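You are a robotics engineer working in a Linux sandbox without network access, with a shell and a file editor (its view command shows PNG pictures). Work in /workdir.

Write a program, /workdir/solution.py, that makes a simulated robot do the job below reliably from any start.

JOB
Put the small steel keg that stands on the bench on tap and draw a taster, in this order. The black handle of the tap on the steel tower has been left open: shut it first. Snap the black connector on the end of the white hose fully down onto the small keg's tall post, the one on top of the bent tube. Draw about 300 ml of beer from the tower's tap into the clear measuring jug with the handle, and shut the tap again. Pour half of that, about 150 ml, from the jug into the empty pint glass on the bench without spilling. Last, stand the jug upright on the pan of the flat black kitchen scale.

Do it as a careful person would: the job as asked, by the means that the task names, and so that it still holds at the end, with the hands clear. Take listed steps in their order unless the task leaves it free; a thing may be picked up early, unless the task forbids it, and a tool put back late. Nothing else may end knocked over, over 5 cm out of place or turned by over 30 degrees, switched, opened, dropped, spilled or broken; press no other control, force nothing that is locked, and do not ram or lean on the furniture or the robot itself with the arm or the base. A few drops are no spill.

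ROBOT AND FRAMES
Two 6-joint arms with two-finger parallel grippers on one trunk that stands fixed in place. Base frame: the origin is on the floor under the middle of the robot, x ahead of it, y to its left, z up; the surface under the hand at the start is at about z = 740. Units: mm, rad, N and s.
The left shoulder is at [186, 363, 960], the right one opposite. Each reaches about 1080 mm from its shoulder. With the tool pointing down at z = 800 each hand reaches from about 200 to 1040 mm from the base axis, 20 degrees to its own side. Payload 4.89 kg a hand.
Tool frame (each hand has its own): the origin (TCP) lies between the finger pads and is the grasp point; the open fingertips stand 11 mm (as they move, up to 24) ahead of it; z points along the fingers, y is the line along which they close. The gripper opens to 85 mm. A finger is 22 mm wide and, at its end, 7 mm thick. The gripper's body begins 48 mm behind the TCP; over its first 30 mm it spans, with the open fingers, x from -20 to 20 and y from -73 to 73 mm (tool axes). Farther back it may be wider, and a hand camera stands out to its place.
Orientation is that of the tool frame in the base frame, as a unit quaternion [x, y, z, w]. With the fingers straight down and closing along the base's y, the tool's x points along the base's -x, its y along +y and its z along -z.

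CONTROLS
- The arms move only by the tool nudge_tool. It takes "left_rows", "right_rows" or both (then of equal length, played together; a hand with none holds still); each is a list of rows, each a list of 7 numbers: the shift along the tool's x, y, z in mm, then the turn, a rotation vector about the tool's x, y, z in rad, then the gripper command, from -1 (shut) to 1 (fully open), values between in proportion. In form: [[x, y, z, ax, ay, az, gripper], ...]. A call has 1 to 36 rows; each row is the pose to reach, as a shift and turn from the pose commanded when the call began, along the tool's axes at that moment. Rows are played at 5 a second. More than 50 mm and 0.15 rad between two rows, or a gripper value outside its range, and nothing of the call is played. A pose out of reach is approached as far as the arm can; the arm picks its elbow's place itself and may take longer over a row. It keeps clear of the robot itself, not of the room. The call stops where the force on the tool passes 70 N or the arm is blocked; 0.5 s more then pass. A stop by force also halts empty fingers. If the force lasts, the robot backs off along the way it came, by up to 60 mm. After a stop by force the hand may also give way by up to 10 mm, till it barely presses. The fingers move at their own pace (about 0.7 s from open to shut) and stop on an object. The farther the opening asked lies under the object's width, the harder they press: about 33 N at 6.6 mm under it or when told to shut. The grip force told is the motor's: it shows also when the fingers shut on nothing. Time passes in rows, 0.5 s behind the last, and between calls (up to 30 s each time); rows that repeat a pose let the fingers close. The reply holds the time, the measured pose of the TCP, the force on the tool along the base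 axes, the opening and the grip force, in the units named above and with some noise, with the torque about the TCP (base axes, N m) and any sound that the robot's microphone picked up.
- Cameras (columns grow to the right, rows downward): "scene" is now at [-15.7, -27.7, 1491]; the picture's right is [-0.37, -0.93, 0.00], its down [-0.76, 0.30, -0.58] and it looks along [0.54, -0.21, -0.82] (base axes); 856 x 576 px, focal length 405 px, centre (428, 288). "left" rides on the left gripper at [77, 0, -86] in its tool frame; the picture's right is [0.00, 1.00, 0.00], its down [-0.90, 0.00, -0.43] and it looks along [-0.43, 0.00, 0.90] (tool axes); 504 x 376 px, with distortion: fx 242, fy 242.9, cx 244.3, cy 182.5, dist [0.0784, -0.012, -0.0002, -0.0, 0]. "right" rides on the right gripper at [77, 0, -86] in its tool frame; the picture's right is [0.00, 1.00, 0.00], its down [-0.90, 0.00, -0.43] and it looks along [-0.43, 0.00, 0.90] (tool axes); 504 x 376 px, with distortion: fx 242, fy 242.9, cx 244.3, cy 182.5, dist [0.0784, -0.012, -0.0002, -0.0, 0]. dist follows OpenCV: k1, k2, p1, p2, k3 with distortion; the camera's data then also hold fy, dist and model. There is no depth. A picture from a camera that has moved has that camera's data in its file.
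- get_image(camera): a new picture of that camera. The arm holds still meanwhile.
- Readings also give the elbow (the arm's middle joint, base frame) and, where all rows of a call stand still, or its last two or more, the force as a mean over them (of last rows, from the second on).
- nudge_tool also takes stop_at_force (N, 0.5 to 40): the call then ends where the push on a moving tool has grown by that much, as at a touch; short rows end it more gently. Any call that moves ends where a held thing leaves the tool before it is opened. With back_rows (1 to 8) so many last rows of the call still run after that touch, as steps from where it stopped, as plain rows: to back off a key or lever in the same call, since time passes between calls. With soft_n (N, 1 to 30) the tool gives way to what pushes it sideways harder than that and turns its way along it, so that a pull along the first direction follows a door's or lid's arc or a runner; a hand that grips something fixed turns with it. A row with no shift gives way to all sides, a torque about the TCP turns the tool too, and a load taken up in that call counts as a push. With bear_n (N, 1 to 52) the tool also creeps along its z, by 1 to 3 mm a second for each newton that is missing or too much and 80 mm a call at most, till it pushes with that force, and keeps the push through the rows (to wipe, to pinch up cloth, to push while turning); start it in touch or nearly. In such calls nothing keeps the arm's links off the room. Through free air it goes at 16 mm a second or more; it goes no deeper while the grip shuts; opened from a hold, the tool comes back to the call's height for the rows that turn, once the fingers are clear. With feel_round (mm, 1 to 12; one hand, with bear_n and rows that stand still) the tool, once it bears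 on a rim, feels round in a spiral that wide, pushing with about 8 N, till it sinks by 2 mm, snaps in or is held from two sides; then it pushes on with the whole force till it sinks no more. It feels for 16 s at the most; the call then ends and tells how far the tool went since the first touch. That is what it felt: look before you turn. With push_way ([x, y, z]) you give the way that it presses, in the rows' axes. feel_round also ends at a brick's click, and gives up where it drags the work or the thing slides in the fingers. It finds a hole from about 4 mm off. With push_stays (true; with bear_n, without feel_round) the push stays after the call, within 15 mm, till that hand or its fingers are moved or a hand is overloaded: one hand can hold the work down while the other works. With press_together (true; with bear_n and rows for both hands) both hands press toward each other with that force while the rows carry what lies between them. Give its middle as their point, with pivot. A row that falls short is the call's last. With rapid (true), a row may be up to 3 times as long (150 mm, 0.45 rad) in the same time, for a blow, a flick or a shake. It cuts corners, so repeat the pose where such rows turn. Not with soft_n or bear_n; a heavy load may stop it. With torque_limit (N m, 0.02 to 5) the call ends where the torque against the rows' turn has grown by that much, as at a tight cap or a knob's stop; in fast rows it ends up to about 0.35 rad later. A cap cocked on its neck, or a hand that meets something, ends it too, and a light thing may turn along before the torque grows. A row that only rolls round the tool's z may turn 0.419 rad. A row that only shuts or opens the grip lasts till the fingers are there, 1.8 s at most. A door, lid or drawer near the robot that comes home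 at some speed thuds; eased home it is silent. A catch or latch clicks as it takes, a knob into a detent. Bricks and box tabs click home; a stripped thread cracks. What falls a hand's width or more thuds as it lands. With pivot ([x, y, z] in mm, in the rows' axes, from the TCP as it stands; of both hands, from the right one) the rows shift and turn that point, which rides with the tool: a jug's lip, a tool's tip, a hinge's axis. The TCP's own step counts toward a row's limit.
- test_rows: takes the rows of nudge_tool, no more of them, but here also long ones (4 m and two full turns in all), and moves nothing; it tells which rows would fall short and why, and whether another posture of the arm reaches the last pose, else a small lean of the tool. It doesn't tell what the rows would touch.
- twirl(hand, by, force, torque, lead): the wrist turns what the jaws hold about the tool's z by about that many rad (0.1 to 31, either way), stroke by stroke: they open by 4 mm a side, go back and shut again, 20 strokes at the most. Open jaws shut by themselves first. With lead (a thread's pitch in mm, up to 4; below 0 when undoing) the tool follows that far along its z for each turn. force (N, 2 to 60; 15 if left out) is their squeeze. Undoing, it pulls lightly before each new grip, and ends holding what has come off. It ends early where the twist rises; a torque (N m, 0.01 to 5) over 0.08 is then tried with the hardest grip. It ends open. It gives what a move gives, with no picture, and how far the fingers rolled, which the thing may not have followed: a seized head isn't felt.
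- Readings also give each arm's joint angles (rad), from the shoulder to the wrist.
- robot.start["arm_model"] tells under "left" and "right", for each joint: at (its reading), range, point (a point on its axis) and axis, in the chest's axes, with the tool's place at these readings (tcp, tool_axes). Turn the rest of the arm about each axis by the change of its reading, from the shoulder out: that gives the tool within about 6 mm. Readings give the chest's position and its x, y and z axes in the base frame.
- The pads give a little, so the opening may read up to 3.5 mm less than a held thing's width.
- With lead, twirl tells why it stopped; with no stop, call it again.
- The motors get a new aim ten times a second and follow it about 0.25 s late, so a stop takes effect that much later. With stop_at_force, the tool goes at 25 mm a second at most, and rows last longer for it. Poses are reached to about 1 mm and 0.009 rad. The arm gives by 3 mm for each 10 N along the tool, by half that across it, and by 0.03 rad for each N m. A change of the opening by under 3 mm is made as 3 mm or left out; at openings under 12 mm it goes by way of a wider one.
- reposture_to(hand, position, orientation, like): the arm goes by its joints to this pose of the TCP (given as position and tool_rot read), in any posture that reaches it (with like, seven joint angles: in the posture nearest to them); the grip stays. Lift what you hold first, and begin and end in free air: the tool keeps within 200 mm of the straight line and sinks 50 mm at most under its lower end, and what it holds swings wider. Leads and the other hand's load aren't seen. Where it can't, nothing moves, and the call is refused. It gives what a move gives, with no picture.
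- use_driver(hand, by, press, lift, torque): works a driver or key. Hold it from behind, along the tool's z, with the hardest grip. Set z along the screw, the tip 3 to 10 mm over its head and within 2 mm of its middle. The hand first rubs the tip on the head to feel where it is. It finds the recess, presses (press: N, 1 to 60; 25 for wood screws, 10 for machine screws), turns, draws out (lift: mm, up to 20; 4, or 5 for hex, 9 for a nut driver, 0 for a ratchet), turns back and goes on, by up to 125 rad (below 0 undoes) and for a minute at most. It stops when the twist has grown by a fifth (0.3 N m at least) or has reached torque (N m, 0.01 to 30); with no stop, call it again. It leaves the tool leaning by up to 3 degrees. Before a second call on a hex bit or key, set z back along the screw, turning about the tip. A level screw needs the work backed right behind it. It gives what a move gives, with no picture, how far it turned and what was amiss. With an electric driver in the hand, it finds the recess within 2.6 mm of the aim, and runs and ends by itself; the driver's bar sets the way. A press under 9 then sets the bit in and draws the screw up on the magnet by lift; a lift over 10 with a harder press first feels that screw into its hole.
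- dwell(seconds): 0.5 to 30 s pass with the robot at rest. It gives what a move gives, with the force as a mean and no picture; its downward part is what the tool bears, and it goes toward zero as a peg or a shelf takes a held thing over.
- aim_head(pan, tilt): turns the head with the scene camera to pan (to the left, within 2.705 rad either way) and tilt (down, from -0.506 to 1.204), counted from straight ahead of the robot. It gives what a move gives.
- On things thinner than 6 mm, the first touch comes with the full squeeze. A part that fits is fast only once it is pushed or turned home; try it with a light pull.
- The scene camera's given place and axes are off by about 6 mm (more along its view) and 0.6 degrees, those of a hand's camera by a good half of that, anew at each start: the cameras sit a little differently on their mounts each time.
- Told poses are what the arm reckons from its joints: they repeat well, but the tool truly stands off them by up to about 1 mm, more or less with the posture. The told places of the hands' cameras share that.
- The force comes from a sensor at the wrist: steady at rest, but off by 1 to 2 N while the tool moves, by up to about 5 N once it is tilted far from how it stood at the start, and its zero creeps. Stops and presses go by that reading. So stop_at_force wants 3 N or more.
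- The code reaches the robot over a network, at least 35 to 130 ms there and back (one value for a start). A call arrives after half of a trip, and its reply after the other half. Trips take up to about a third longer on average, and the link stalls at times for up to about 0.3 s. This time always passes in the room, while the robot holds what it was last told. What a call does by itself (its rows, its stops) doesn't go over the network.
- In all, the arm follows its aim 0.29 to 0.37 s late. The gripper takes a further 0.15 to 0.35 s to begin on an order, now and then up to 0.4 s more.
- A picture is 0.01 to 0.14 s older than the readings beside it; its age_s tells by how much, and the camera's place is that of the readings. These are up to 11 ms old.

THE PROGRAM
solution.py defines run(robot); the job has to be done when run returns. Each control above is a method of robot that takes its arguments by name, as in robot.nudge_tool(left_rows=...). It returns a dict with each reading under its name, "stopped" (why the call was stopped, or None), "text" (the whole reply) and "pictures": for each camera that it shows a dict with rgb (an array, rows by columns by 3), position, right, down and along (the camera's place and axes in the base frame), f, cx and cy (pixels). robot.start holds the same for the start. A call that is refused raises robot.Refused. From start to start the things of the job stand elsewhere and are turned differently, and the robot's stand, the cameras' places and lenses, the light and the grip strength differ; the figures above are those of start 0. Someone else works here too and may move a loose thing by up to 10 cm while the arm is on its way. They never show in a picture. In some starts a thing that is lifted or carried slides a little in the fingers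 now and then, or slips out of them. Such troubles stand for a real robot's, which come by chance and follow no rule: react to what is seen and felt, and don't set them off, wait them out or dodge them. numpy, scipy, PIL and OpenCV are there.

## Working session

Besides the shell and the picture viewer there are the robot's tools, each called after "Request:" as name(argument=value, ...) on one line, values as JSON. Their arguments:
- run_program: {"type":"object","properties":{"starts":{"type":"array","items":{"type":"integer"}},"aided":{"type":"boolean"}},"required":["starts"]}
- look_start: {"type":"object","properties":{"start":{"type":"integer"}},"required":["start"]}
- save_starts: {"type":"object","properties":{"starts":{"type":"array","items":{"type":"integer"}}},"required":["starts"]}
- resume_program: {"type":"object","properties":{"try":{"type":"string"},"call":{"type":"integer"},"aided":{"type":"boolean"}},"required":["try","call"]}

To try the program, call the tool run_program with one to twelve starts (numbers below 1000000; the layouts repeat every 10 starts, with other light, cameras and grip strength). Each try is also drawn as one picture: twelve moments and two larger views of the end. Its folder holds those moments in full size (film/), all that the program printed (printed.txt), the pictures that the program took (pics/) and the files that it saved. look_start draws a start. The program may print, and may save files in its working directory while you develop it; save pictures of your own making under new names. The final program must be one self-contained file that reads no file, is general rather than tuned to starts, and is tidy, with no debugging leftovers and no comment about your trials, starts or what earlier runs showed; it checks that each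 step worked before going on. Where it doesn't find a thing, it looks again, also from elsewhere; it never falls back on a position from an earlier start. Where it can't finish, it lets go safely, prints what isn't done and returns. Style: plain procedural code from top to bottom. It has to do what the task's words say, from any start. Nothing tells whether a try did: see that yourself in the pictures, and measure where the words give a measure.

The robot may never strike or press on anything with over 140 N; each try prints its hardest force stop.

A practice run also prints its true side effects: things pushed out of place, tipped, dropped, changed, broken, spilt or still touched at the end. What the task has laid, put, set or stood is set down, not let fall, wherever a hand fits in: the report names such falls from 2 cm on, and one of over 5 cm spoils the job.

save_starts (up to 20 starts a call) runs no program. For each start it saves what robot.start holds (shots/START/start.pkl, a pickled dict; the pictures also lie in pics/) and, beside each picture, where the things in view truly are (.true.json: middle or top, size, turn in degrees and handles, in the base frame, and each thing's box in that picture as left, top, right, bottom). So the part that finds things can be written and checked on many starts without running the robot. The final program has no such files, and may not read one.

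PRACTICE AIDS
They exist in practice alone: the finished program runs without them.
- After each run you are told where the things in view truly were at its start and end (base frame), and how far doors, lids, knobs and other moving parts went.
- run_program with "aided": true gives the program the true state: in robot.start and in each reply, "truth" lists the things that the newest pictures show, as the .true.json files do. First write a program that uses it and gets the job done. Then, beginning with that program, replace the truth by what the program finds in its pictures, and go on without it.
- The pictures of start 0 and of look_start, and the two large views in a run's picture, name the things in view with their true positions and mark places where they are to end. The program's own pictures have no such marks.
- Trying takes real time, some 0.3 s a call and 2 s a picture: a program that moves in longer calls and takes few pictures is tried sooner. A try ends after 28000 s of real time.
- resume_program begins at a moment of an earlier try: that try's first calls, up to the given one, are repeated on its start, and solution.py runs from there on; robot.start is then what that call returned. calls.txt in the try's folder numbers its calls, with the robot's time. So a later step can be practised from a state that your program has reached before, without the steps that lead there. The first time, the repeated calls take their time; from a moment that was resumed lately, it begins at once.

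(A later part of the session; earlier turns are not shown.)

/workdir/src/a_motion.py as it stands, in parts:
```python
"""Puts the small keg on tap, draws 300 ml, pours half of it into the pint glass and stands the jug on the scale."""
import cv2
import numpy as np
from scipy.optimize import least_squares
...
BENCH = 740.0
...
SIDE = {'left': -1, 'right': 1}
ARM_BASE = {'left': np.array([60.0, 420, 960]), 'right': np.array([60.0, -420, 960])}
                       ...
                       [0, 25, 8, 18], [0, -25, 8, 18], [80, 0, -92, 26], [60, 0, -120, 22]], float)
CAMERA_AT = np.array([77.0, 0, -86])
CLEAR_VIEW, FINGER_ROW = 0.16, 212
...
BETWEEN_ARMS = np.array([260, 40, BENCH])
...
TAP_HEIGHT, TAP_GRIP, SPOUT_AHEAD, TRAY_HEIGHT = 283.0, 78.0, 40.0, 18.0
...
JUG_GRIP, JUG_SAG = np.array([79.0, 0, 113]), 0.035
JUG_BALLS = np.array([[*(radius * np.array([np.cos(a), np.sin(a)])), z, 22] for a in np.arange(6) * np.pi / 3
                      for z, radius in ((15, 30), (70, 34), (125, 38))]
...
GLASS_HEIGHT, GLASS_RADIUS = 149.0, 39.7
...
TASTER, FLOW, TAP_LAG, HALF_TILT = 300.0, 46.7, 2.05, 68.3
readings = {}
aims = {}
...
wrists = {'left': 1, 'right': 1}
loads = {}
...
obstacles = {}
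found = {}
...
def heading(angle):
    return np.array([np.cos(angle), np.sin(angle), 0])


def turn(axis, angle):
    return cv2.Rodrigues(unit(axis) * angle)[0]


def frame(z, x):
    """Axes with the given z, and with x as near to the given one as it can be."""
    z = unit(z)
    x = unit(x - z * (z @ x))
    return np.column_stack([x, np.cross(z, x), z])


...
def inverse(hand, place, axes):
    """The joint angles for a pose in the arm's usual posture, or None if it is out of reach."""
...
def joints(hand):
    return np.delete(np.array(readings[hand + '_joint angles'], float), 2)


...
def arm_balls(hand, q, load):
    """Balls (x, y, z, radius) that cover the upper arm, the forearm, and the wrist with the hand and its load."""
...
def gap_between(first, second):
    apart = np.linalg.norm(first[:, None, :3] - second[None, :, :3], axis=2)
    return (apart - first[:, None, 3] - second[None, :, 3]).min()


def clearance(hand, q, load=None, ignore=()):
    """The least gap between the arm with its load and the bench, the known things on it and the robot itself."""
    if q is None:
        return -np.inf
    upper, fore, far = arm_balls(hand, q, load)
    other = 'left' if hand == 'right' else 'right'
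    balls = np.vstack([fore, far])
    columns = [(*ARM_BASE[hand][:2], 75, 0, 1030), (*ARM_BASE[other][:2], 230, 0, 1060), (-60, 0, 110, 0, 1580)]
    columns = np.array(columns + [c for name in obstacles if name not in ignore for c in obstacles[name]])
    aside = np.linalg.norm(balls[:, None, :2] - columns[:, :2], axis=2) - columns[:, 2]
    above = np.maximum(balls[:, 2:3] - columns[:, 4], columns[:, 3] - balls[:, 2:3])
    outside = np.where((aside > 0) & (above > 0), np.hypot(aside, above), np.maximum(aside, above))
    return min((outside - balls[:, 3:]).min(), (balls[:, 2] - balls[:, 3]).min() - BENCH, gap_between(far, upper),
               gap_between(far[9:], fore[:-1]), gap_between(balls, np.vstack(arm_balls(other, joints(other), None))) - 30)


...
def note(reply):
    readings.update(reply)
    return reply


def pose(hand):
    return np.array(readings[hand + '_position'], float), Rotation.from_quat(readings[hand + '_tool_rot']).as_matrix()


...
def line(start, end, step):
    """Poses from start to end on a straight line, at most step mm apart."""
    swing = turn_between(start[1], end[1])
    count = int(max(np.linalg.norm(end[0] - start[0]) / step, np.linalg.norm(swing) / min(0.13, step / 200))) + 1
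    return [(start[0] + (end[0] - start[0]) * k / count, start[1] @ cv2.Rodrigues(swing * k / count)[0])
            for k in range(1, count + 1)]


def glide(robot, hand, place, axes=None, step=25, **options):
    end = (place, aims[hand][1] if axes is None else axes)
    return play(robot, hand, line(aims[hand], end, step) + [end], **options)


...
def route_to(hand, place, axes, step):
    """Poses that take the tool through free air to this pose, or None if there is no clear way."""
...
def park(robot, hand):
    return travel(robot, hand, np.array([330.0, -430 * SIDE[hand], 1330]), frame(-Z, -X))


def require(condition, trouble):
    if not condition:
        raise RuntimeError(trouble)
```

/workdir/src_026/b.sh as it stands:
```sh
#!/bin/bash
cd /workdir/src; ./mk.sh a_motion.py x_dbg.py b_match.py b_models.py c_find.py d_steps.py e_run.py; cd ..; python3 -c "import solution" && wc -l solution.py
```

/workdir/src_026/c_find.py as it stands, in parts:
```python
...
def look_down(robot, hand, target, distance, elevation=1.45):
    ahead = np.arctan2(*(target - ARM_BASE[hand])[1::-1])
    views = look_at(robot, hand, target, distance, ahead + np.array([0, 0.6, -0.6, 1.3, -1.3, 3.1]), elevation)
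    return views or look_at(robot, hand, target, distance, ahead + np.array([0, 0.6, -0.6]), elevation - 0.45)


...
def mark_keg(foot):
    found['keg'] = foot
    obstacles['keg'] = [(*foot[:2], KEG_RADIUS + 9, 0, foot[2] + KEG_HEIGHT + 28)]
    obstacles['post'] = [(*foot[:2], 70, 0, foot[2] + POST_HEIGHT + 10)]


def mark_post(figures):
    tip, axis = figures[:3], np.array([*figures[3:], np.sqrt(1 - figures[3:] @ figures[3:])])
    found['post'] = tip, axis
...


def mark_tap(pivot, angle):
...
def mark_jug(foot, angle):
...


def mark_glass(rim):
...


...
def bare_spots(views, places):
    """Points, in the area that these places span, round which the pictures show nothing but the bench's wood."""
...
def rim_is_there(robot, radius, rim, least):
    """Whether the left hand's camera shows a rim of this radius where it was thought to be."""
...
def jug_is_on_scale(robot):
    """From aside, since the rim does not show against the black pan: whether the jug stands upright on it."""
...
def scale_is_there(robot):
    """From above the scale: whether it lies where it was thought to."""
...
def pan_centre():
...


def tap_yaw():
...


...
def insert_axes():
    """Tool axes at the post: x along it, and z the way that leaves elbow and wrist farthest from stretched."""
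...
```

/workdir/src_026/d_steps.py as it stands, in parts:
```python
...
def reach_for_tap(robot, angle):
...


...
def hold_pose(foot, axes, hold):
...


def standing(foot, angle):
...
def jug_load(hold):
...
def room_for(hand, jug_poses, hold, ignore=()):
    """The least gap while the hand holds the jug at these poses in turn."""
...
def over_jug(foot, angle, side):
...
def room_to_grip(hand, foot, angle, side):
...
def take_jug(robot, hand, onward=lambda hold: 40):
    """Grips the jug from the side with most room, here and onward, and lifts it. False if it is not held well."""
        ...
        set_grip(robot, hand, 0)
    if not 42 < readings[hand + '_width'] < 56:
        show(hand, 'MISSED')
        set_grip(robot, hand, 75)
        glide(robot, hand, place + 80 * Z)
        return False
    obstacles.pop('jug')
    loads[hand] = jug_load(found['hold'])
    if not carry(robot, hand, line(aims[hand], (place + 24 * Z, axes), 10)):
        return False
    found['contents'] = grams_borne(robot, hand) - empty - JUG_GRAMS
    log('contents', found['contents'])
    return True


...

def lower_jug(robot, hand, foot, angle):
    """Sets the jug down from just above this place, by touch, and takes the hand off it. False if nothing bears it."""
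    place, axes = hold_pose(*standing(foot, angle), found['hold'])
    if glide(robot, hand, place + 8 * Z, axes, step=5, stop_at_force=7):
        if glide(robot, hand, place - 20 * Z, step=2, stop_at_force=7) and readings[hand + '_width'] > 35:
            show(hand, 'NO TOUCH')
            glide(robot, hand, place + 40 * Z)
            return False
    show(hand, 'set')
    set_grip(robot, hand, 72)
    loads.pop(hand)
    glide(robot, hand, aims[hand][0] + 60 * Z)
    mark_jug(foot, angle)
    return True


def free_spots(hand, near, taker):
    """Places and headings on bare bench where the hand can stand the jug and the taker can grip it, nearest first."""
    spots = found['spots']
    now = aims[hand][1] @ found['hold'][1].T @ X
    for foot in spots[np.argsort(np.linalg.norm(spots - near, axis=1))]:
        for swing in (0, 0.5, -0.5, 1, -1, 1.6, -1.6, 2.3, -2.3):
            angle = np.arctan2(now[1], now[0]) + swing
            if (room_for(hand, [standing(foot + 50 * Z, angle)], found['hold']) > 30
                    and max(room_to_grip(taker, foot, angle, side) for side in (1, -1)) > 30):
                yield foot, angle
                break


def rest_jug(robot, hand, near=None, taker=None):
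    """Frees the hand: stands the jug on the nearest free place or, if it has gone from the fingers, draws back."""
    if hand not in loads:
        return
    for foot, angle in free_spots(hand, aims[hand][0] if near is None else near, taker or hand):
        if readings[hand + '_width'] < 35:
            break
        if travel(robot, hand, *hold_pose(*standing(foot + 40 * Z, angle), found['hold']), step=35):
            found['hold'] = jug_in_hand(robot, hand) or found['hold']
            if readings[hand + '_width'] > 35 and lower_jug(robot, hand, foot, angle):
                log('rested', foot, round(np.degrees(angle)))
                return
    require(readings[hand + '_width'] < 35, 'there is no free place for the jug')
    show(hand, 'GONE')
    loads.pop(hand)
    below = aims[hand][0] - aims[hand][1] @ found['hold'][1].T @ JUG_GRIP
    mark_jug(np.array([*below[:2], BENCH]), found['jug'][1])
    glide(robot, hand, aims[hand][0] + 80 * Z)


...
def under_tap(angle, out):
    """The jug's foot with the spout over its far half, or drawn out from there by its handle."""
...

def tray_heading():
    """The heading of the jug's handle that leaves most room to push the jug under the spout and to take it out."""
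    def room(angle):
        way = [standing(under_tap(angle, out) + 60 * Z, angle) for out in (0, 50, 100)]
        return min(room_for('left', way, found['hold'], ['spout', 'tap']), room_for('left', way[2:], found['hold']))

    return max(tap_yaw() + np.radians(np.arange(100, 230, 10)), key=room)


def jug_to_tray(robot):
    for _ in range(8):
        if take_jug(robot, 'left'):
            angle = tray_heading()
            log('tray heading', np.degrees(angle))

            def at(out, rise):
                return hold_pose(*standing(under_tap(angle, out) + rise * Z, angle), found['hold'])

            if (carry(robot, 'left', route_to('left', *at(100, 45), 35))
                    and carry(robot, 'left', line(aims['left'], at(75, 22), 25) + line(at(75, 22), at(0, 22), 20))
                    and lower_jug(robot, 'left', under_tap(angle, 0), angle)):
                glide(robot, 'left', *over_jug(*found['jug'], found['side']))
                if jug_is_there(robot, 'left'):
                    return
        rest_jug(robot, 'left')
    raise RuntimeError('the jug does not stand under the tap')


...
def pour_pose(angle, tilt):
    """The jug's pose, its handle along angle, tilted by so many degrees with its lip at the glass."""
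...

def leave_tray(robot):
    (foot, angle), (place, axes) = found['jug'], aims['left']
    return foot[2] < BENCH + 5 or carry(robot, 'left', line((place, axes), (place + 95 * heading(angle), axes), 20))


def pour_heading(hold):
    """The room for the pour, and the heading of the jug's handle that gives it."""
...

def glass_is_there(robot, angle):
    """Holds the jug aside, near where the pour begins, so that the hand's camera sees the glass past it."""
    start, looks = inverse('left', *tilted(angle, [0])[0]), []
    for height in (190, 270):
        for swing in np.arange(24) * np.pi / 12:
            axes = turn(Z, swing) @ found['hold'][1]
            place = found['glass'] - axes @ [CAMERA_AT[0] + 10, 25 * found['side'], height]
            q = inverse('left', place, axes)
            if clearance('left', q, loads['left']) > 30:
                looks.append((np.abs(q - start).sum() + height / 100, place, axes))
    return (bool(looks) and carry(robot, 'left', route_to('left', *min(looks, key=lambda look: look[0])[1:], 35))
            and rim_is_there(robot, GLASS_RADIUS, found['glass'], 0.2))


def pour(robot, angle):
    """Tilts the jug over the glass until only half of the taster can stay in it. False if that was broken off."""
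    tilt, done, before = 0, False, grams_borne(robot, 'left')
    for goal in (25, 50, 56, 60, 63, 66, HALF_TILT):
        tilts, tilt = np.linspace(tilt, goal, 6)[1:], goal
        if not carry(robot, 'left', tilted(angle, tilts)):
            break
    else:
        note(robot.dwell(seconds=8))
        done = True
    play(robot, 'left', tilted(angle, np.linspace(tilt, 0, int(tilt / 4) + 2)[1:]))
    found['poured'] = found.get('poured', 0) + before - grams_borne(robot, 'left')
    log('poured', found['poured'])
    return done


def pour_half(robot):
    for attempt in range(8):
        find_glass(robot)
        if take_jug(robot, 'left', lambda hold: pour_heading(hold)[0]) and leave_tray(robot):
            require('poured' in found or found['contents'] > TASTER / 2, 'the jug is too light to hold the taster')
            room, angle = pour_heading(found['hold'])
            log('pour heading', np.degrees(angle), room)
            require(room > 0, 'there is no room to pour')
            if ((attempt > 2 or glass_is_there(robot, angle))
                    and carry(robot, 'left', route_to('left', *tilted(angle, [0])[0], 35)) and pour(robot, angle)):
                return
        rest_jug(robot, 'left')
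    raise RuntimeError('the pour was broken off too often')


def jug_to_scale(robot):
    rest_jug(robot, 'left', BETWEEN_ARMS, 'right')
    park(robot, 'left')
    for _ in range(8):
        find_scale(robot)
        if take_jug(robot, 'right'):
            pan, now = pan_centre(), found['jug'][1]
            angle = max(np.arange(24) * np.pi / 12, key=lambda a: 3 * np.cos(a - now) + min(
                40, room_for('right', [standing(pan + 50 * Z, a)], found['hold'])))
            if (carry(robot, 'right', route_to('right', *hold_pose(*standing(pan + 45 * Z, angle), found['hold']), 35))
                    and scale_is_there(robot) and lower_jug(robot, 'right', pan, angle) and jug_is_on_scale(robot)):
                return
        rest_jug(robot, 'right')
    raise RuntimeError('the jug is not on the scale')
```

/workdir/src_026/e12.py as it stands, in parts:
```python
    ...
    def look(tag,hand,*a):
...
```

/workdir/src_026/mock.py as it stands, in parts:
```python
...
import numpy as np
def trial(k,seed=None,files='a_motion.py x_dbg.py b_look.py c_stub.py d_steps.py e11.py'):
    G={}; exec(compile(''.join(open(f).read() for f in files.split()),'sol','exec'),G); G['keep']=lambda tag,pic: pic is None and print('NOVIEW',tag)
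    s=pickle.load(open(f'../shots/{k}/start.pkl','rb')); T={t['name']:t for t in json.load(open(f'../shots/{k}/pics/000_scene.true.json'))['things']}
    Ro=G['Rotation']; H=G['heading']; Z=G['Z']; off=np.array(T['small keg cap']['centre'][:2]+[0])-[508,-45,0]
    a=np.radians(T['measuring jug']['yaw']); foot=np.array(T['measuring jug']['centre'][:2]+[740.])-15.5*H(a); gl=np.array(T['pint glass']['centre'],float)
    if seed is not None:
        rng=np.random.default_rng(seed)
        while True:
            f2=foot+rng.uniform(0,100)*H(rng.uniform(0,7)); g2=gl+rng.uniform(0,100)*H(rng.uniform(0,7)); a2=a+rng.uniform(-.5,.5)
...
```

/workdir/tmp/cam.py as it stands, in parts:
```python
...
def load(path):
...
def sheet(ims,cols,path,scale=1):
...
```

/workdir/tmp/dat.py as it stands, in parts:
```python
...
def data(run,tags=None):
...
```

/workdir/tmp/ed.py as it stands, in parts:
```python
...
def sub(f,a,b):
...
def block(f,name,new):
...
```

View /workdir/tmp/v.png

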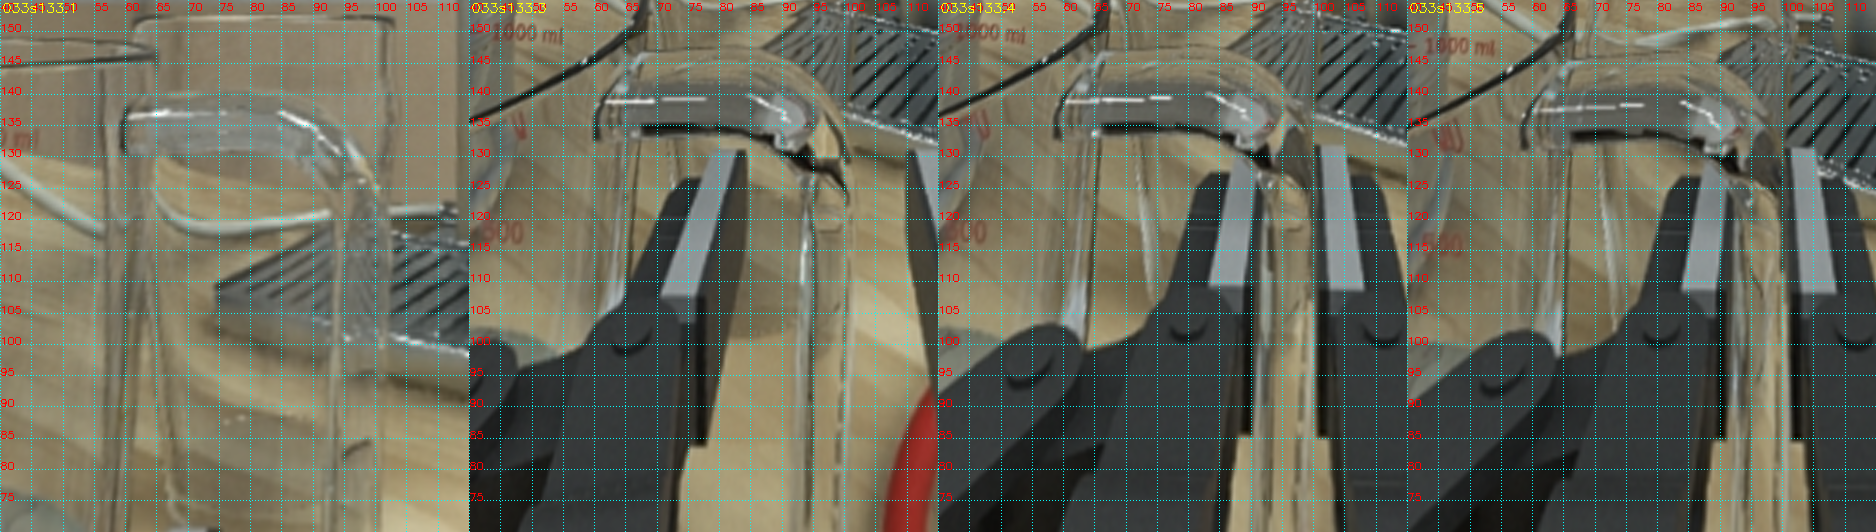

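```bash
cd /workdir/tmp; python3 - <<'E'
from ed import *
sub('a_motion.py',"""    columns = [(*ARM_BASE[hand][:2], 75, 0, 1030), (*ARM_BASE[other][:2], 230, 0, 1060), (-60, 0, 110, 0, 1580)]
    columns = np.array(columns + [c""","""    columns = np.array(ROBOT_COLUMNS + [c""")
sub('a_motion.py',"CAMERA_AT =","""ROBOT_COLUMNS = [(60, 420, 75, 0, 1030), (60, -420, 75, 0, 1030), (-60, 0, 110, 0, 1580), (-20000, 0, 20175, 0, 800)]
CAMERA_AT =""")
E
cat > world.py <<'E'
import sys,pickle,numpy as np
exec(''.join(open('/workdir/src/'+f).read() for f in ('a_motion.py','b_match.py','b_models.py','c_find.py','d_steps.py','e_run.py')))
np.set_printoptions(precision=2,suppress=True,linewidth=200)
L=[((0,0),(270,73,-116),(571,159)),((0,0),(295,171,-3),(437,501)),((0,0),(391,264,172),(623,167)),((100,-50),(363,298,36),(709,122)),((0,50),(319,505,-82),(468,266)),((50,50),(323,135,150),(586,205)),((0,0),(271,222,-61),(619,170)),((50,0),(302,342,78),(522,216)),((50,0),(400,184,-90),(680,378)),((0,0),(301,327,11),(440,464))]
def setj(h,p,R):
    q=inverse(h,p,R); readings[h+'_joint angles']=np.insert(q,2,0); aims[h]=p,R; readings[h+'_position']=p; readings[h+'_tool_rot']=Rotation.from_matrix(R).as_quat()
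def world(off,jug,glass):
    for d in (obstacles,found,loads): d.clear()
    wrists.update(left=1,right=1)
    o=np.array([*off,0.]); mark_keg(o+[508,-45,740]); mark_tap(o+[820,150,1023],0); obstacles.pop('open handle')
    mark_post(np.array([*(o+[476.6,-72.9,1209.6]),-0.23,-0.17])); tip,axis=found['post']
    for h in SIDE: setj(h,np.array([330.0,-430*SIDE[h],1330]),frame(-Z,-X))
    hose=tip-80*insert_axes()[:,1]
    obstacles['post'][1:] = [(*(tip + 20 * axis)[:2], 25, 0, tip[2] + 45), (*hose[:2], 55, 0, tip[2] + 30)]
    a=np.radians(jug[2]); mark_jug(np.array([*jug[:2],740.])-15.5*heading(a),a); mark_glass(np.array([*glass,889.]))
    found['scale']=np.array([*(o+[339,-470,758]),0])
E
cat > t_feas.py <<'E'
from world import *
def hk(side,dip):
    axes = frame([0, side * np.cos(dip), -np.sin(dip)], Z)
    return np.array([96, 0, 117 - 11 / np.cos(dip) - 10 * np.tan(dip)]) - 5 * axes[:, 2], axes
def rg(h,foot,a,hold):
    p,R=hold_pose(*standing(foot,a),hold)
    return min(clearance(h,inverse(h,p-b*R[:,2],R),None,['jug']) for b in (0,70))
A=np.radians(np.arange(0,360,10))
for k,l in enumerate(L):
    world(*l); wrists['left']=-1; print('layout',k,l)
    for side in (-1,1):
        s=''
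        for dip in (0,0.25,0.5,0.8):
            H=hk(side,dip)
            def tray(a):
                f=under_tap(a,0); r=min(rg('left',f,a,H),room_for('left',[standing(f+40*Z,a)],H,['spout','tap']),room_for('left',[standing(f+22*Z,a)],H)+20)
                if r<-20: return r
                return min(r,max(min(room_for('left',[standing(f+40*Z+o*heading(d),a) for o in (0,50,100)],H,['spout']),room_for('left',[standing(f+70*Z+100*heading(d),a)],H)) for d in np.radians([100,130,160,190,220,250])))
            t=max((tray(a),round(np.degrees(a))) for a in A[6:30])
            p=max((room_for('left',[pour_pose(a,t) for t in range(0,80,14)],H,['glass']),round(np.degrees(a))) for a in A)
            sc=max((min(rg('left',pan_centre(),a,H),room_for('left',[standing(pan_centre()+45*Z,a)],H)),round(np.degrees(a))) for a in A)
            s+=' | %4.0f T%4.0f@%3d P%4.0f@%3d S%4.0f@%3d'%(rg('left',*found['jug'],H),*t,*p,*sc)
        print(side,s)
E
python3 t_feas.py
```

```text
layout 0 ((0, 0), (270, 73, -116), (571, 159))
-1  | -inf T -16@100 P  81@ 80 S -19@ 50 | -inf T -13@100 P  81@ 80 S -28@ 50 | -inf T   3@110 P  73@ 80 S -26@ 50 | -138 T  17@120 P  64@ 80 S-inf@350
1  |  -27 T -33@250 P -26@210 S -30@190 |  -68 T -26@250 P  44@160 S -39@190 |  -81 T  -9@240 P  23@160 S -38@190 |  -32 T   7@230 P  -1@150 S-inf@350
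layout 1 ((0, 0), (295, 171, -3), (437, 501))
-1  | -inf T   3@110 P -10@160 S -19@ 50 | -inf T   3@110 P  64@ 90 S -28@ 50 |  -34 T   4@110 P 110@ 70 S -26@ 50 |   50 T  17@120 P  99@110 S-inf@350
1  | -inf T  25@210 P  67@300 S -30@190 | -128 T  32@210 P  75@300 S -39@190 | -inf T  32@210 P  68@300 S -38@190 | -inf T  32@210 P  92@300 S-inf@350
layout 2 ((0, 0), (391, 264, 172), (623, 167))
-1  | -inf T -31@ 90 P  80@100 S -19@ 50 | -inf T -32@ 90 P  72@100 S -28@ 50 | -inf T -13@100 P  59@ 90 S -26@ 50 | -inf T   4@110 P  30@ 80 S-inf@350
1  | -inf T -35@250 P -38@210 S -30@190 | -inf T -31@250 P  52@170 S -39@190 | -inf T -10@240 P -17@160 S -38@190 |   51 T  -4@240 P -44@280 S-inf@350
layout 3 ((100, -50), (363, 298, 36), (709, 122))
-1  | -inf T -31@ 90 P  84@100 S -16@ 50 |  -19 T -32@ 90 P  74@100 S -20@ 50 |   50 T -13@100 P  73@ 90 S-inf@350 |   71 T   4@110 P  44@ 80 S-inf@350
1  | -inf T -28@250 P  -1@200 S  -1@200 |  -33 T -26@250 P  54@170 S   2@200 |  -33 T  -9@240 P  25@170 S-inf@350 | -inf T  -4@240 P -12@160 S-inf@350
layout 4 ((0, 50), (319, 505, -82), (468, 266))
-1  | -inf T -22@120 P  79@ 70 S -15@ 50 | -inf T  -9@110 P 111@ 50 S -18@ 50 | -inf T   4@110 P 111@ 50 S -24@ 50 | -inf T  17@120 P 116@ 70 S -10@ 60
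1  | -inf T -11@220 P   3@230 S -18@190 | -inf T  10@210 P  -0@240 S -32@190 | -inf T  21@220 P  57@140 S -43@190 | -inf T  30@210 P  60@150 S -37@180
layout 5 ((50, 50), (323, 135, 150), (586, 205))
-1  | -inf T -19@100 P  70@ 80 S  -2@ 60 | -inf T -13@100 P  70@ 80 S -14@ 60 | -inf T   4@110 P  69@ 70 S   0@ 60 | -inf T  17@120 P  66@ 60 S  -5@ 60
1  | -inf T -27@210 P -16@210 S  -5@190 | -inf T  -5@200 P  50@150 S -12@200 | -inf T   1@230 P  41@160 S -12@200 |   45 T   8@220 P  28@160 S   4@190
layout 6 ((0, 0), (271, 222, -61), (619, 170))
-1  | -inf T -31@ 90 P  82@100 S -19@ 50 | -inf T -32@ 90 P  74@100 S -28@ 50 | -inf T -13@100 P  63@ 90 S -26@ 50 | -inf T   4@110 P  34@ 80 S-inf@350
1  | -inf T -32@250 P -34@210 S -30@190 |  -71 T -28@250 P  54@170 S -39@190 |  -44 T  -9@240 P -12@160 S -38@190 |   13 T  -4@240 P -32@290 S-inf@350
layout 7 ((50, 0), (302, 342, 78), (522, 216))
-1  | -inf T -23@120 P 116@ 60 S -17@ 50 | -inf T -10@110 P 116@ 70 S -19@ 50 | -inf T   4@110 P 116@ 60 S -23@ 50 | -inf T  17@120 P 116@ 60 S-inf@350
1  | -inf T   3@210 P  50@220 S  -7@190 | -inf T   6@210 P  63@150 S -22@190 | -inf T  21@220 P  78@150 S -13@190 | -inf T  27@210 P  62@150 S-inf@350
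layout 8 ((50, 0), (400, 184, -90), (680, 378))
-1  | -inf T   3@110 P 111@130 S -17@ 50 | -inf T   3@110 P 107@120 S -19@ 50 | -inf T   4@110 P  98@110 S -23@ 50 |  -32 T  17@120 P  84@100 S-inf@350
1  |   -0 T  23@220 P  84@230 S  -7@190 |   13 T  25@210 P 114@180 S -22@190 |   38 T  32@210 P 113@190 S -13@190 |   59 T  32@210 P  87@180 S-inf@350
layout 9 ((0, 0), (301, 327, 11), (440, 464))
-1  | -inf T   3@110 P  28@160 S -19@ 50 | -inf T   3@110 P  77@ 80 S -28@ 50 | -inf T   4@110 P  91@ 70 S -26@ 50 |   -5 T  17@120 P  96@110 S-inf@350
1  | -inf T  22@220 P  79@290 S -30@190 | -inf T  32@210 P  74@300 S -39@190 | -inf T  32@210 P  77@300 S -38@190 | -inf T  32@210 P  84@290 S-inf@350
```

```bash
cd /workdir/tmp; cp ../src_026/a_motion.py ../src/a_motion.py; python3 - <<'E'
from ed import *
sub('a_motion.py',"import cv2\n","import heapq\nimport itertools\n\nimport cv2\n")
sub('a_motion.py',"""    columns = [(*ARM_BASE[hand][:2], 75, 0, 1030), (*ARM_BASE[other][:2], 230, 0, 1060), (-60, 0, 110, 0, 1580)]
""","""    columns = [(*ARM_BASE[hand][:2], 75, 0, 1030), (*ARM_BASE[other][:2], 230, 0, 1060), NECK, STAND]
""")
sub('a_motion.py',"""    return min((outside - balls[:, 3:]).min(), (balls[:, 2] - balls[:, 3]).min() - BENCH, gap_between(far, upper),
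               gap_between(far[9:], fore[:-1]), gap_between(balls, np.vstack(arm_balls(other, joints(other), None))) - 30)
""","""    over_bench = np.inf if 'bench' in ignore else (balls[:, 2] - balls[:, 3]).min() - BENCH
    return min((outside - balls[:, 3:]).min(), over_bench, gap_between(far, upper), gap_between(far[9:], fore[:-1]),
               gap_between(balls, np.vstack(arm_balls(other, joints(other), None))) - 30)
""")
sub('a_motion.py',"CAMERA_AT =","""NECK, STAND = (-60, 0, 110, 0, 1580), (-20000, 0, 20175, 0, 800)
CAMERA_AT =""")
sub('a_motion.py',"JUG_BALLS = np","JUG_HOVER, JUG_SLIDE = 20.0, 9.0\nJUG_BALLS = np")

block('d_steps.py','room_for','''
def jug_pose(hand, tool=None):
    """The held jug's foot and axes, as the tool is now or at the given pose."""
    place, axes = tool or aims[hand]
    axes = axes @ found['hold'][1].T
    return place - axes @ found['hold'][0], axes


def jug_place(hand):
    foot, axes = jug_pose(hand)
    return foot, np.arctan2(axes[1, 0], axes[0, 0])


def hovering(foot, angle):
    """The jug's pose over this place, just clear of the bench, the drip tray and the scale."""
    (pivot, axes), scale = found['tap'], found['scale']
    gap = min(np.linalg.norm(np.maximum(np.abs((foot - middle) @ turned_to)[:2] - half, 0)) for middle, turned_to, half in
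              ((pivot - 55 * axes[:, 0], axes, (68, 84)), (scale[:3], turn(Z, scale[3]), (110, 84))))
    return standing(np.array([*foot[:2], BENCH + np.interp(gap, [60, 90], [TRAY_HEIGHT + 16, JUG_HOVER])]), angle)


def room_for(hand, jug_poses, hold, ignore=()):
    """The least gap while the hand holds the jug at these poses in turn."""
    path = [inverse(hand, *hold_pose(foot, axes, hold)) for foot, axes in jug_poses]
    if any(q is None for q in path) or (len(path) > 1 and np.abs(np.diff(path, axis=0)).max() > 0.5):
        return -np.inf
    return min(clearance(hand, q, jug_load(hold), ('jug', 'bench', *ignore)) for q in path)


def low_way(hand, foot, angle):
    """Poses that take the held jug to this place just clear of the bench, round what stands on it; or None."""
    (here, now), hold = jug_place(hand), found['hold']
    stride, steps = np.array([25, 25, np.pi / 12]), list(itertools.product((-1, 0, 1), repeat=3))
    goal, start = np.array([*foot[:2], angle]), np.array([*here[:2], now])
    first = np.round((start - goal) / stride).astype(int)
    least = min(10, *(room_for(hand, [hovering(*end)], hold) - 6 for end in ((here, now), (foot, angle))))
    frontier, seen = [(0, 0, (first[0], first[1], first[2] % 24), [], joints(hand))], set()
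    while frontier and least > -20:
        _, cost, cell, way, before = heapq.heappop(frontier)
        if cell in seen:
            continue
        x, y, way_round = goal + stride * cell if way else start
        place, axes = hovering(np.array([x, y, BENCH]), way_round)
        q = inverse(hand, *hold_pose(place, axes, hold))
        if q is not None and np.abs(q - before).max() > 0.7:
            continue
        seen.add(cell)
        room = clearance(hand, q, loads[hand], ['bench'])
        if room < least:
            continue
        way = way + [(x, y, way_round)]
        if cell == (0, 0, 0):
            return eased([*way, goal])
        bare = np.linalg.norm(found['spots'][:, :2] - place[:2], axis=1).min()
        cost += 2 * max(0, 35 - room) + np.clip(bare - 15, 0, 60)
        for step in steps:
            to = (cell[0] + step[0], cell[1] + step[1], (cell[2] + step[2]) % 24)
            if to not in seen:
                spent = cost + np.linalg.norm(np.multiply(step, [25, 25, 15]))
                left = np.linalg.norm([25 * to[0], 25 * to[1], 15 * min(to[2], 24 - to[2])])
                heapq.heappush(frontier, (spent + 1.5 * left, spent, to, way, q.tolist()))
    return None


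def eased(way):
    """Hovering poses, a short row apart, along these places (x, y, heading) with the corners taken off."""
    way = np.array(way)
    way[:, 2] = np.unwrap(way[:, 2])
    way[1:-1] = (way[:-2] + 2 * way[1:-1] + way[2:]) / 4
    along = np.cumsum([0, *np.linalg.norm(np.diff(way, axis=0) * [1, 1, 150], axis=1)])
    rows = np.linspace(0, along[-1], int(along[-1] / 16) + 2)[1:]
    return [hovering(np.array([x, y, BENCH]), angle) for x, y, angle in zip(*[np.interp(rows, along, v) for v in way.T])]


def air_way(hand, foot, axes):
    """Poses that take the held jug through free air to this pose, or None."""
    route = route_to(hand, *hold_pose(foot, axes, found['hold']), 30)
    return route and [jug_pose(hand, tool) for tool in route]
''')
sub('d_steps.py',"""    if not carry(robot, hand, line(aims[hand], (place + 24 * Z, axes), 10)):
        return False
""","""    found['spots'] = np.vstack([found['spots'], found['jug'][0]])
    if not carry(robot, hand, line(jug_pose(hand), hovering(*found['jug']), 8)):
        return False
""")
block('d_steps.py','carry','''
def carry(robot, hand, jug_poses):
    """Moves the jug in short legs with a look at it after each. False once it has slid too far or has gone."""
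    if jug_poses is None:
        return False
    highest = max(JUG_GRIP[2] + JUG_SLIDE, found['hold'][0][2] + 4)
    for leg in np.array_split(np.arange(len(jug_poses)), -(-len(jug_poses) // 7)):
        went = play(robot, hand, [hold_pose(*jug_poses[k], found['hold']) for k in leg])
        hold = jug_in_hand(robot, hand)
        if not went: show(hand, 'CARRYSTOP')
        if hold is None:
            return False
        found['hold'], loads[hand] = hold, jug_load(hold)
        if not went or hold[0][2] > highest:
            return False
    return True


def convey(robot, hand, foot, angle):
    """Takes the jug to just over this place. It keeps low, so that a slip does no harm, wherever there is a way."""
    if jug_place(hand)[0][2] > BENCH + 60:
        below = free_spot(hand, *jug_place(hand), hand)
        if not carry(robot, hand, air_way(hand, *standing(below[0] + 35 * Z, below[1]))):
            return False
    way = low_way(hand, foot, angle)
    log('convey', foot, np.degrees(angle), way and len(way))
    return carry(robot, hand, way or air_way(hand, *hovering(foot, angle)))
''')
block('d_steps.py','free_spots','''
def free_spot(hand, near, angle, taker):
    """The nearest bare place, and heading, where the hand can stand the jug and the taker can grip it."""
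    spots = found['spots']
    for foot in spots[np.argsort(np.linalg.norm((spots - near)[:, :2], axis=1))]:
        for swung in angle + np.array([0, 0.5, -0.5, 1, -1, 1.6, -1.6, 2.3, -2.3]):
            if (room_for(hand, [hovering(foot, swung)], found['hold']) > 18
                    and max(room_to_grip(taker, foot, swung, side) for side in (1, -1)) > 18):
                return foot, swung
    raise RuntimeError('there is no free place for the jug')


def stand_jug(robot, hand, foot, angle):
    return convey(robot, hand, foot, angle) and lower_jug(robot, hand, foot, angle)
''')
block('d_steps.py','rest_jug','''
def rest_jug(robot, hand):
    """Frees the hand: stands the jug on the nearest free place or, if it has left the grip, draws back from it."""
    for _ in range(6):
        if hand not in loads:
            return
        if readings[hand + '_width'] > 35:
            stand_jug(robot, hand, *free_spot(hand, *jug_place(hand), hand))
            log('rested', *found['jug'])
        else:
            show(hand, 'GONE')
            foot, angle = jug_place(hand)
            release_jug(robot, hand, np.array([*foot[:2], BENCH]), angle)
    require(hand not in loads, 'the jug cannot be set down')
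''')
block('d_steps.py','lower_jug','''
def release_jug(robot, hand, foot, angle):
    set_grip(robot, hand, 72)
    loads.pop(hand)
    glide(robot, hand, aims[hand][0] + 60 * Z)
    mark_jug(foot, angle)


def lower_jug(robot, hand, foot, angle):
    """Sets the jug down from just above this place, by touch, and takes the hand off it. False if nothing bears it."""
    place, axes = hold_pose(*standing(foot, angle), found['hold'])
    if glide(robot, hand, place + 8 * Z, axes, step=5, stop_at_force=7):
        if glide(robot, hand, place - 20 * Z, step=2, stop_at_force=7) and readings[hand + '_width'] > 35:
            show(hand, 'NO TOUCH')
            glide(robot, hand, place + 30 * Z)
            return False
    show(hand, 'set')
    release_jug(robot, hand, foot, angle)
    return True
''')
block('d_steps.py','under_tap','''
def under_tap(angle, out=0):
    """The jug's foot with the spout over its far half, or drawn out from there by its handle."""
    pivot, axes = found['tap']
    return (pivot - SPOUT_AHEAD * axes[:, 0]) * [1, 1, 0] + (22 + out) * heading(angle) + (BENCH + TRAY_HEIGHT) * Z
''')
block('d_steps.py','tray_heading','''
def tray_heading():
    """The heading of the jug's handle that leaves most room to push the jug under the spout and to take it out."""
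    def room(angle):
        way = [standing(under_tap(angle, out) + 16 * Z, angle) for out in (0, 50, 100)]
        return min(room_for('left', way, found['hold'], ['spout', 'tap']), room_for('left', way[2:], found['hold']))

    return max(tap_yaw() + np.radians(np.arange(100, 230, 10)), key=room)
''')
block('d_steps.py','jug_to_tray','''
def jug_to_tray(robot):
    for _ in range(8):
        if take_jug(robot, 'left'):
            angle = tray_heading()
            if stand_jug(robot, 'left', under_tap(angle), angle):
                glide(robot, 'left', *over_jug(*found['jug'], found['side']))
                if jug_is_there(robot, 'left'):
                    return
        rest_jug(robot, 'left')
    raise RuntimeError('the jug does not stand under the tap')
''')
block('d_steps.py','tilted','')
block('d_steps.py','leave_tray','')
block('d_steps.py','glass_is_there','''
def glass_is_there(robot, angle):
    """Holds the jug aside, near where the pour begins, so that the hand's camera sees the glass past it."""
    start, looks = inverse('left', *hold_pose(*pour_pose(angle, 0), found['hold'])), []
    for height in (190, 270):
        for swing in np.arange(24) * np.pi / 12:
            axes = turn(Z, swing) @ found['hold'][1]
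            place = found['glass'] - axes @ [CAMERA_AT[0] + 10, 25 * found['side'], height]
            q = inverse('left', place, axes)
            if clearance('left', q, loads['left']) > 30:
                looks.append((np.abs(q - start).sum() + height / 100, jug_pose('left', (place, axes))))
    return (bool(looks) and carry(robot, 'left', air_way('left', *min(looks, key=lambda look: look[0])[1]))
            and rim_is_there(robot, GLASS_RADIUS, found['glass'], 0.2))
''')
block('d_steps.py','pour','''
def pour(robot, angle):
    """Tilts the jug over the glass until only half of the taster can stay in it. False if that was broken off."""
    tilt, done, before = 0, False, grams_borne(robot, 'left')
    for goal in (25, 50, 56, 60, 63, 66, HALF_TILT):
        tilts, tilt = np.linspace(tilt, goal, 6)[1:], goal
        if not carry(robot, 'left', [pour_pose(angle, each) for each in tilts]):
            break
    else:
        note(robot.dwell(seconds=8))
        done = True
    tilts = np.linspace(tilt, 0, int(tilt / 4) + 2)[1:]
    play(robot, 'left', [hold_pose(*pour_pose(angle, each), found['hold']) for each in tilts])
    found['poured'] = found.get('poured', 0) + before - grams_borne(robot, 'left')
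    log('poured', found['poured'])
    return done
''')
block('d_steps.py','pour_half','''
def pour_half(robot):
    for attempt in range(8):
        find_glass(robot)
        if take_jug(robot, 'left', lambda hold: pour_heading(hold)[0]):
            require('poured' in found or found['contents'] > TASTER / 2, 'the jug is too light to hold the taster')
            room, angle = pour_heading(found['hold'])
            log('pour heading', np.degrees(angle), room)
            require(room > 0, 'there is no room to pour')
            start = pour_pose(angle, 0)
            if (convey(robot, 'left', *free_spot('left', start[0] + 60 * heading(angle), angle, 'left'))
                    and (attempt > 2 or glass_is_there(robot, angle))
                    and carry(robot, 'left', air_way('left', *start)) and pour(robot, angle)):
                return
        rest_jug(robot, 'left')
    raise RuntimeError('the pour was broken off too often')
''')
block('d_steps.py','jug_to_scale','''
def hand_over_jug(robot):
    """The left hand stands the jug where the right one can take it."""
    for _ in range(8):
        if ('left' in loads or take_jug(robot, 'left')) and stand_jug(
                robot, 'left', *free_spot('left', BETWEEN_ARMS, jug_place('left')[1], 'right')):
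            require(park(robot, 'left'), 'the left arm cannot get out of the way')
            return
        rest_jug(robot, 'left')
    raise RuntimeError('the jug does not get to the right hand')


def jug_to_scale(robot):
    hand_over_jug(robot)
    for _ in range(8):
        find_scale(robot)
        if take_jug(robot, 'right'):
            pan, now = pan_centre(), found['jug'][1]
            angle = max(np.arange(24) * np.pi / 12, key=lambda a: 3 * np.cos(a - now) + min(
                40, room_for('right', [hovering(pan, a)], found['hold'])))
            if (convey(robot, 'right', pan, angle) and scale_is_there(robot)
                    and lower_jug(robot, 'right', pan, angle) and jug_is_on_scale(robot)):
                return
        rest_jug(robot, 'right')
    raise RuntimeError('the jug is not on the scale')
''')
E
../src/b.sh
cat > mock.py <<'E'
import sys,pickle,time,glob,numpy as np
exec(''.join(open('/workdir/src/'+f).read() for f in ('a_motion.py','b_match.py','b_models.py','c_find.py','d_steps.py','e_run.py')))
np.set_printoptions(precision=2,suppress=True,linewidth=200)
L=[((0,0),(270,73,-116),(571,159)),((0,0),(295,171,-3),(437,501)),((0,0),(391,264,172),(623,167)),((100,-50),(363,298,36),(709,122)),((0,50),(319,505,-82),(468,266)),((50,50),(323,135,150),(586,205)),((0,0),(271,222,-61),(619,170)),((50,0),(302,342,78),(522,216)),((50,0),(400,184,-90),(680,378)),((0,0),(301,327,11),(440,464))]
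def setj(h,p,R):
    q=inverse(h,p,R)
    if q is None: LOG.append('!!IK'); q=joints(h)
    readings[h+'_joint angles']=np.insert(q,2,0); aims[h]=p,R; readings[h+'_position']=p; readings[h+'_tool_rot']=Rotation.from_matrix(R).as_quat()
LOG=[];TRACE=[]
def log(*a):
    if a[0] in('convey',): LOG.append('%s>%s'%(np.round(a[1][:2]).astype(int),a[3]))
    if a[0]=='pour heading': LOG.append('pour%d/%d'%a[1:])
def show(*a): pass
def play(robot,hand,poses,**o):
    for p,R in poses:
        if o.get('stop_at_force')==7 and hand in loads and jug_pose(hand,(p,R))[0][2]<739: return False
        setj(hand,p,R)
        if hand in loads: TRACE.append((*jug_pose(hand)[0],jug_place(hand)[1],clearance(hand,joints(hand),loads[hand],['bench','glass'] if jug_pose(hand)[1][2,2]<0.99 else ['bench'])))
    return True
def set_grip(robot,hand,w): readings[hand+'_width']=max(w,49)
def grams_borne(robot,hand): return 500*(hand in loads)
def picture(*a): return {}
def find_jug(robot,hand): require(look_down(robot,hand,found['jug'][0]+145*Z,260,1.45 if found['jug'][0][2]<745 else 1.25),'no look jug')
def find_glass(robot): require(look_down(robot,'left',found['glass'],250),'no look glass')
def find_scale(robot): require(look_down(robot,'right',found['scale'][:3],380),'no look scale')
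jug_is_there=rim_is_there=scale_is_there=jug_is_on_scale=lambda *a:True
def jug_in_hand(robot,hand): return found['hold']
class R:
    def dwell(s,**k): return {}
def world(off,jug,glass,spots):
    for d in (obstacles,found,loads): d.clear()
    o=np.array([*off,0.]); mark_keg(o+[508,-45,740]); mark_tap(o+[820,150,1023],0); obstacles.pop('open handle')
    mark_post(np.array([*(o+[476.6,-72.9,1209.6]),-0.23,-0.17])); tip,axis=found['post']
    for h in SIDE: setj(h,np.array([330.0,-430*SIDE[h],1330]),frame(-Z,-X))
    hose=tip-80*insert_axes()[:,1]
    obstacles['post'][1:] = [(*(tip + 20 * axis)[:2], 25, 0, tip[2] + 45), (*hose[:2], 55, 0, tip[2] + 30)]
    a=np.radians(jug[2]); mark_jug(np.array([*jug[:2],740.])-15.5*heading(a),a); mark_glass(np.array([*glass,889.]))
    found['scale']=np.array([*(o+[339,-470,758]),0]); found['spots']=spots
def go(l,spots):
    world(*l,spots); LOG.clear(); TRACE.clear(); t=time.time(); s0=found['jug'][0]
    try:
        jug_to_tray(R()); reach_for_tap(R(),0); pour_half(R()); jug_to_scale(R())
    except RuntimeError as e: LOG.append('FAIL '+str(e))
    T=np.array(TRACE+[(0,0,0,0,99)]); print(l,' '.join(LOG),'minroom %.0f high %d/%d %.0fs'%(T[:,4].min(),(T[:,2]>790).sum(),len(T),time.time()-t),flush=True)
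    im=np.full((480,640,3),255,np.uint8); px=lambda p:(int(320-p[1]*0.5),int(520-p[0]*0.5))
    for s in spots: cv2.circle(im,px(s),2,(170,220,170),-1)
    for n in obstacles:
        for c in obstacles[n]: cv2.circle(im,px(c),int(c[2]*0.5),(120,120,120),1)
    for k,t in enumerate(T[:-1]):
        c=(255,0,0) if t[2]>790 else (0,0,255); cv2.circle(im,px(t),2,c,-1)
        if k%6==0: cv2.line(im,px(t),px(t[:3]+50*heading(t[3])),c,1)
    return im
if __name__=='__main__':
    S=pickle.load(open('spots.pkl','rb')); ims=[go(L[k],S[k]) for k in eval(sys.argv[1])]
    from cam import sheet; sheet(ims,4,'v.png',0.75)
E
cat > t_spots.py <<'E'
from vis import *
exec(open('/workdir/src/c_find.py').read())
S={}
for run in ['024_start110','024_start111','024_start112','024_start113','024_start114','024_start115','025_start116','025_start117','025_start118','025_start119']:
    D=data(run,['survey','tap']); f=[e for e in D if e['tag']=='tap'][0]['found']
    views=[{**e['pic'],'opening':85} for e in D if e['tag']=='survey']
    places=[f['keg'],f['tap'][0],f['jug'][0],f['glass'],f['scale'][:3]-60*X]
    S[int(run[-1])]=bare_spots(views,[p[:2] for p in places]); print(run,len(S[int(run[-1])]))
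pickle.dump(S,open('spots.pkl','wb'))
E
python3 t_spots.py && python3 mock.py "range(10)"
```

```text
1597 solution.py
024_start110 247
024_start111 400
024_start112 306
024_start113 382
024_start114 414
024_start115 241
025_start116 326
025_start117 391
025_start118 361
025_start119 422
((0, 0), (270, 73, -116), (571, 159)) [761 161]>45 pour330/31 [434 148]>40 [274  28]>36 [ 358 -470]>84 minroom 9 high 105/365 11s
((0, 0), (295, 171, -3), (437, 501)) [761 161]>43 pour160/54 [358 414]>33 [278  34]>27 [ 358 -470]>37 minroom 17 high 92/286 5s
((0, 0), (391, 264, 172), (623, 167)) [766 167]>35 pour110/25 [495 210]>30 [275  30]>19 [ 358 -470]>36 minroom 11 high 90/264 9s
((100, -50), (363, 298, 36), (709, 122)) [866 117]>43 pour310/30 [589 122]>30 [349  42]>33 [ 458 -520]>39 minroom 8 high 110/311 10s
((0, 50), (319, 505, -82), (468, 266)) [761 211]>45 pour150/48 [357 319]>37 [277  39]>19 [ 358 -420]>32 minroom 17 high 86/273 7s
((50, 50), (323, 135, 150), (586, 205)) [811 211]>46 pour10/25 [467 200]>37 [327  40]>18 [ 408 -420]>33 minroom 17 high 113/302 11s
((0, 0), (271, 222, -61), (619, 170)) [766 167]>54 pour110/24 [503 211]>26 [263  31]>21 [ 358 -470]>35 minroom 8 high 90/280 9s
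((50, 0), (302, 342, 78), (522, 216)) [811 161]>46 pour150/48 [417 267]>40 [297  47]>23 [ 408 -470]>36 minroom 17 high 100/300 9s
((50, 0), (400, 184, -90), (680, 378)) [808 154]>34 pour239/43 [550 211]>21 [330  31]>55 [ 408 -470]>34 minroom 18 high 93/291 7s
((0, 0), (301, 327, 11), (440, 464)) [761 161]>42 pour150/51 [321 464]>41 [281  44]>30 [ 358 -470]>35 minroom 17 high 98/301 6s
```

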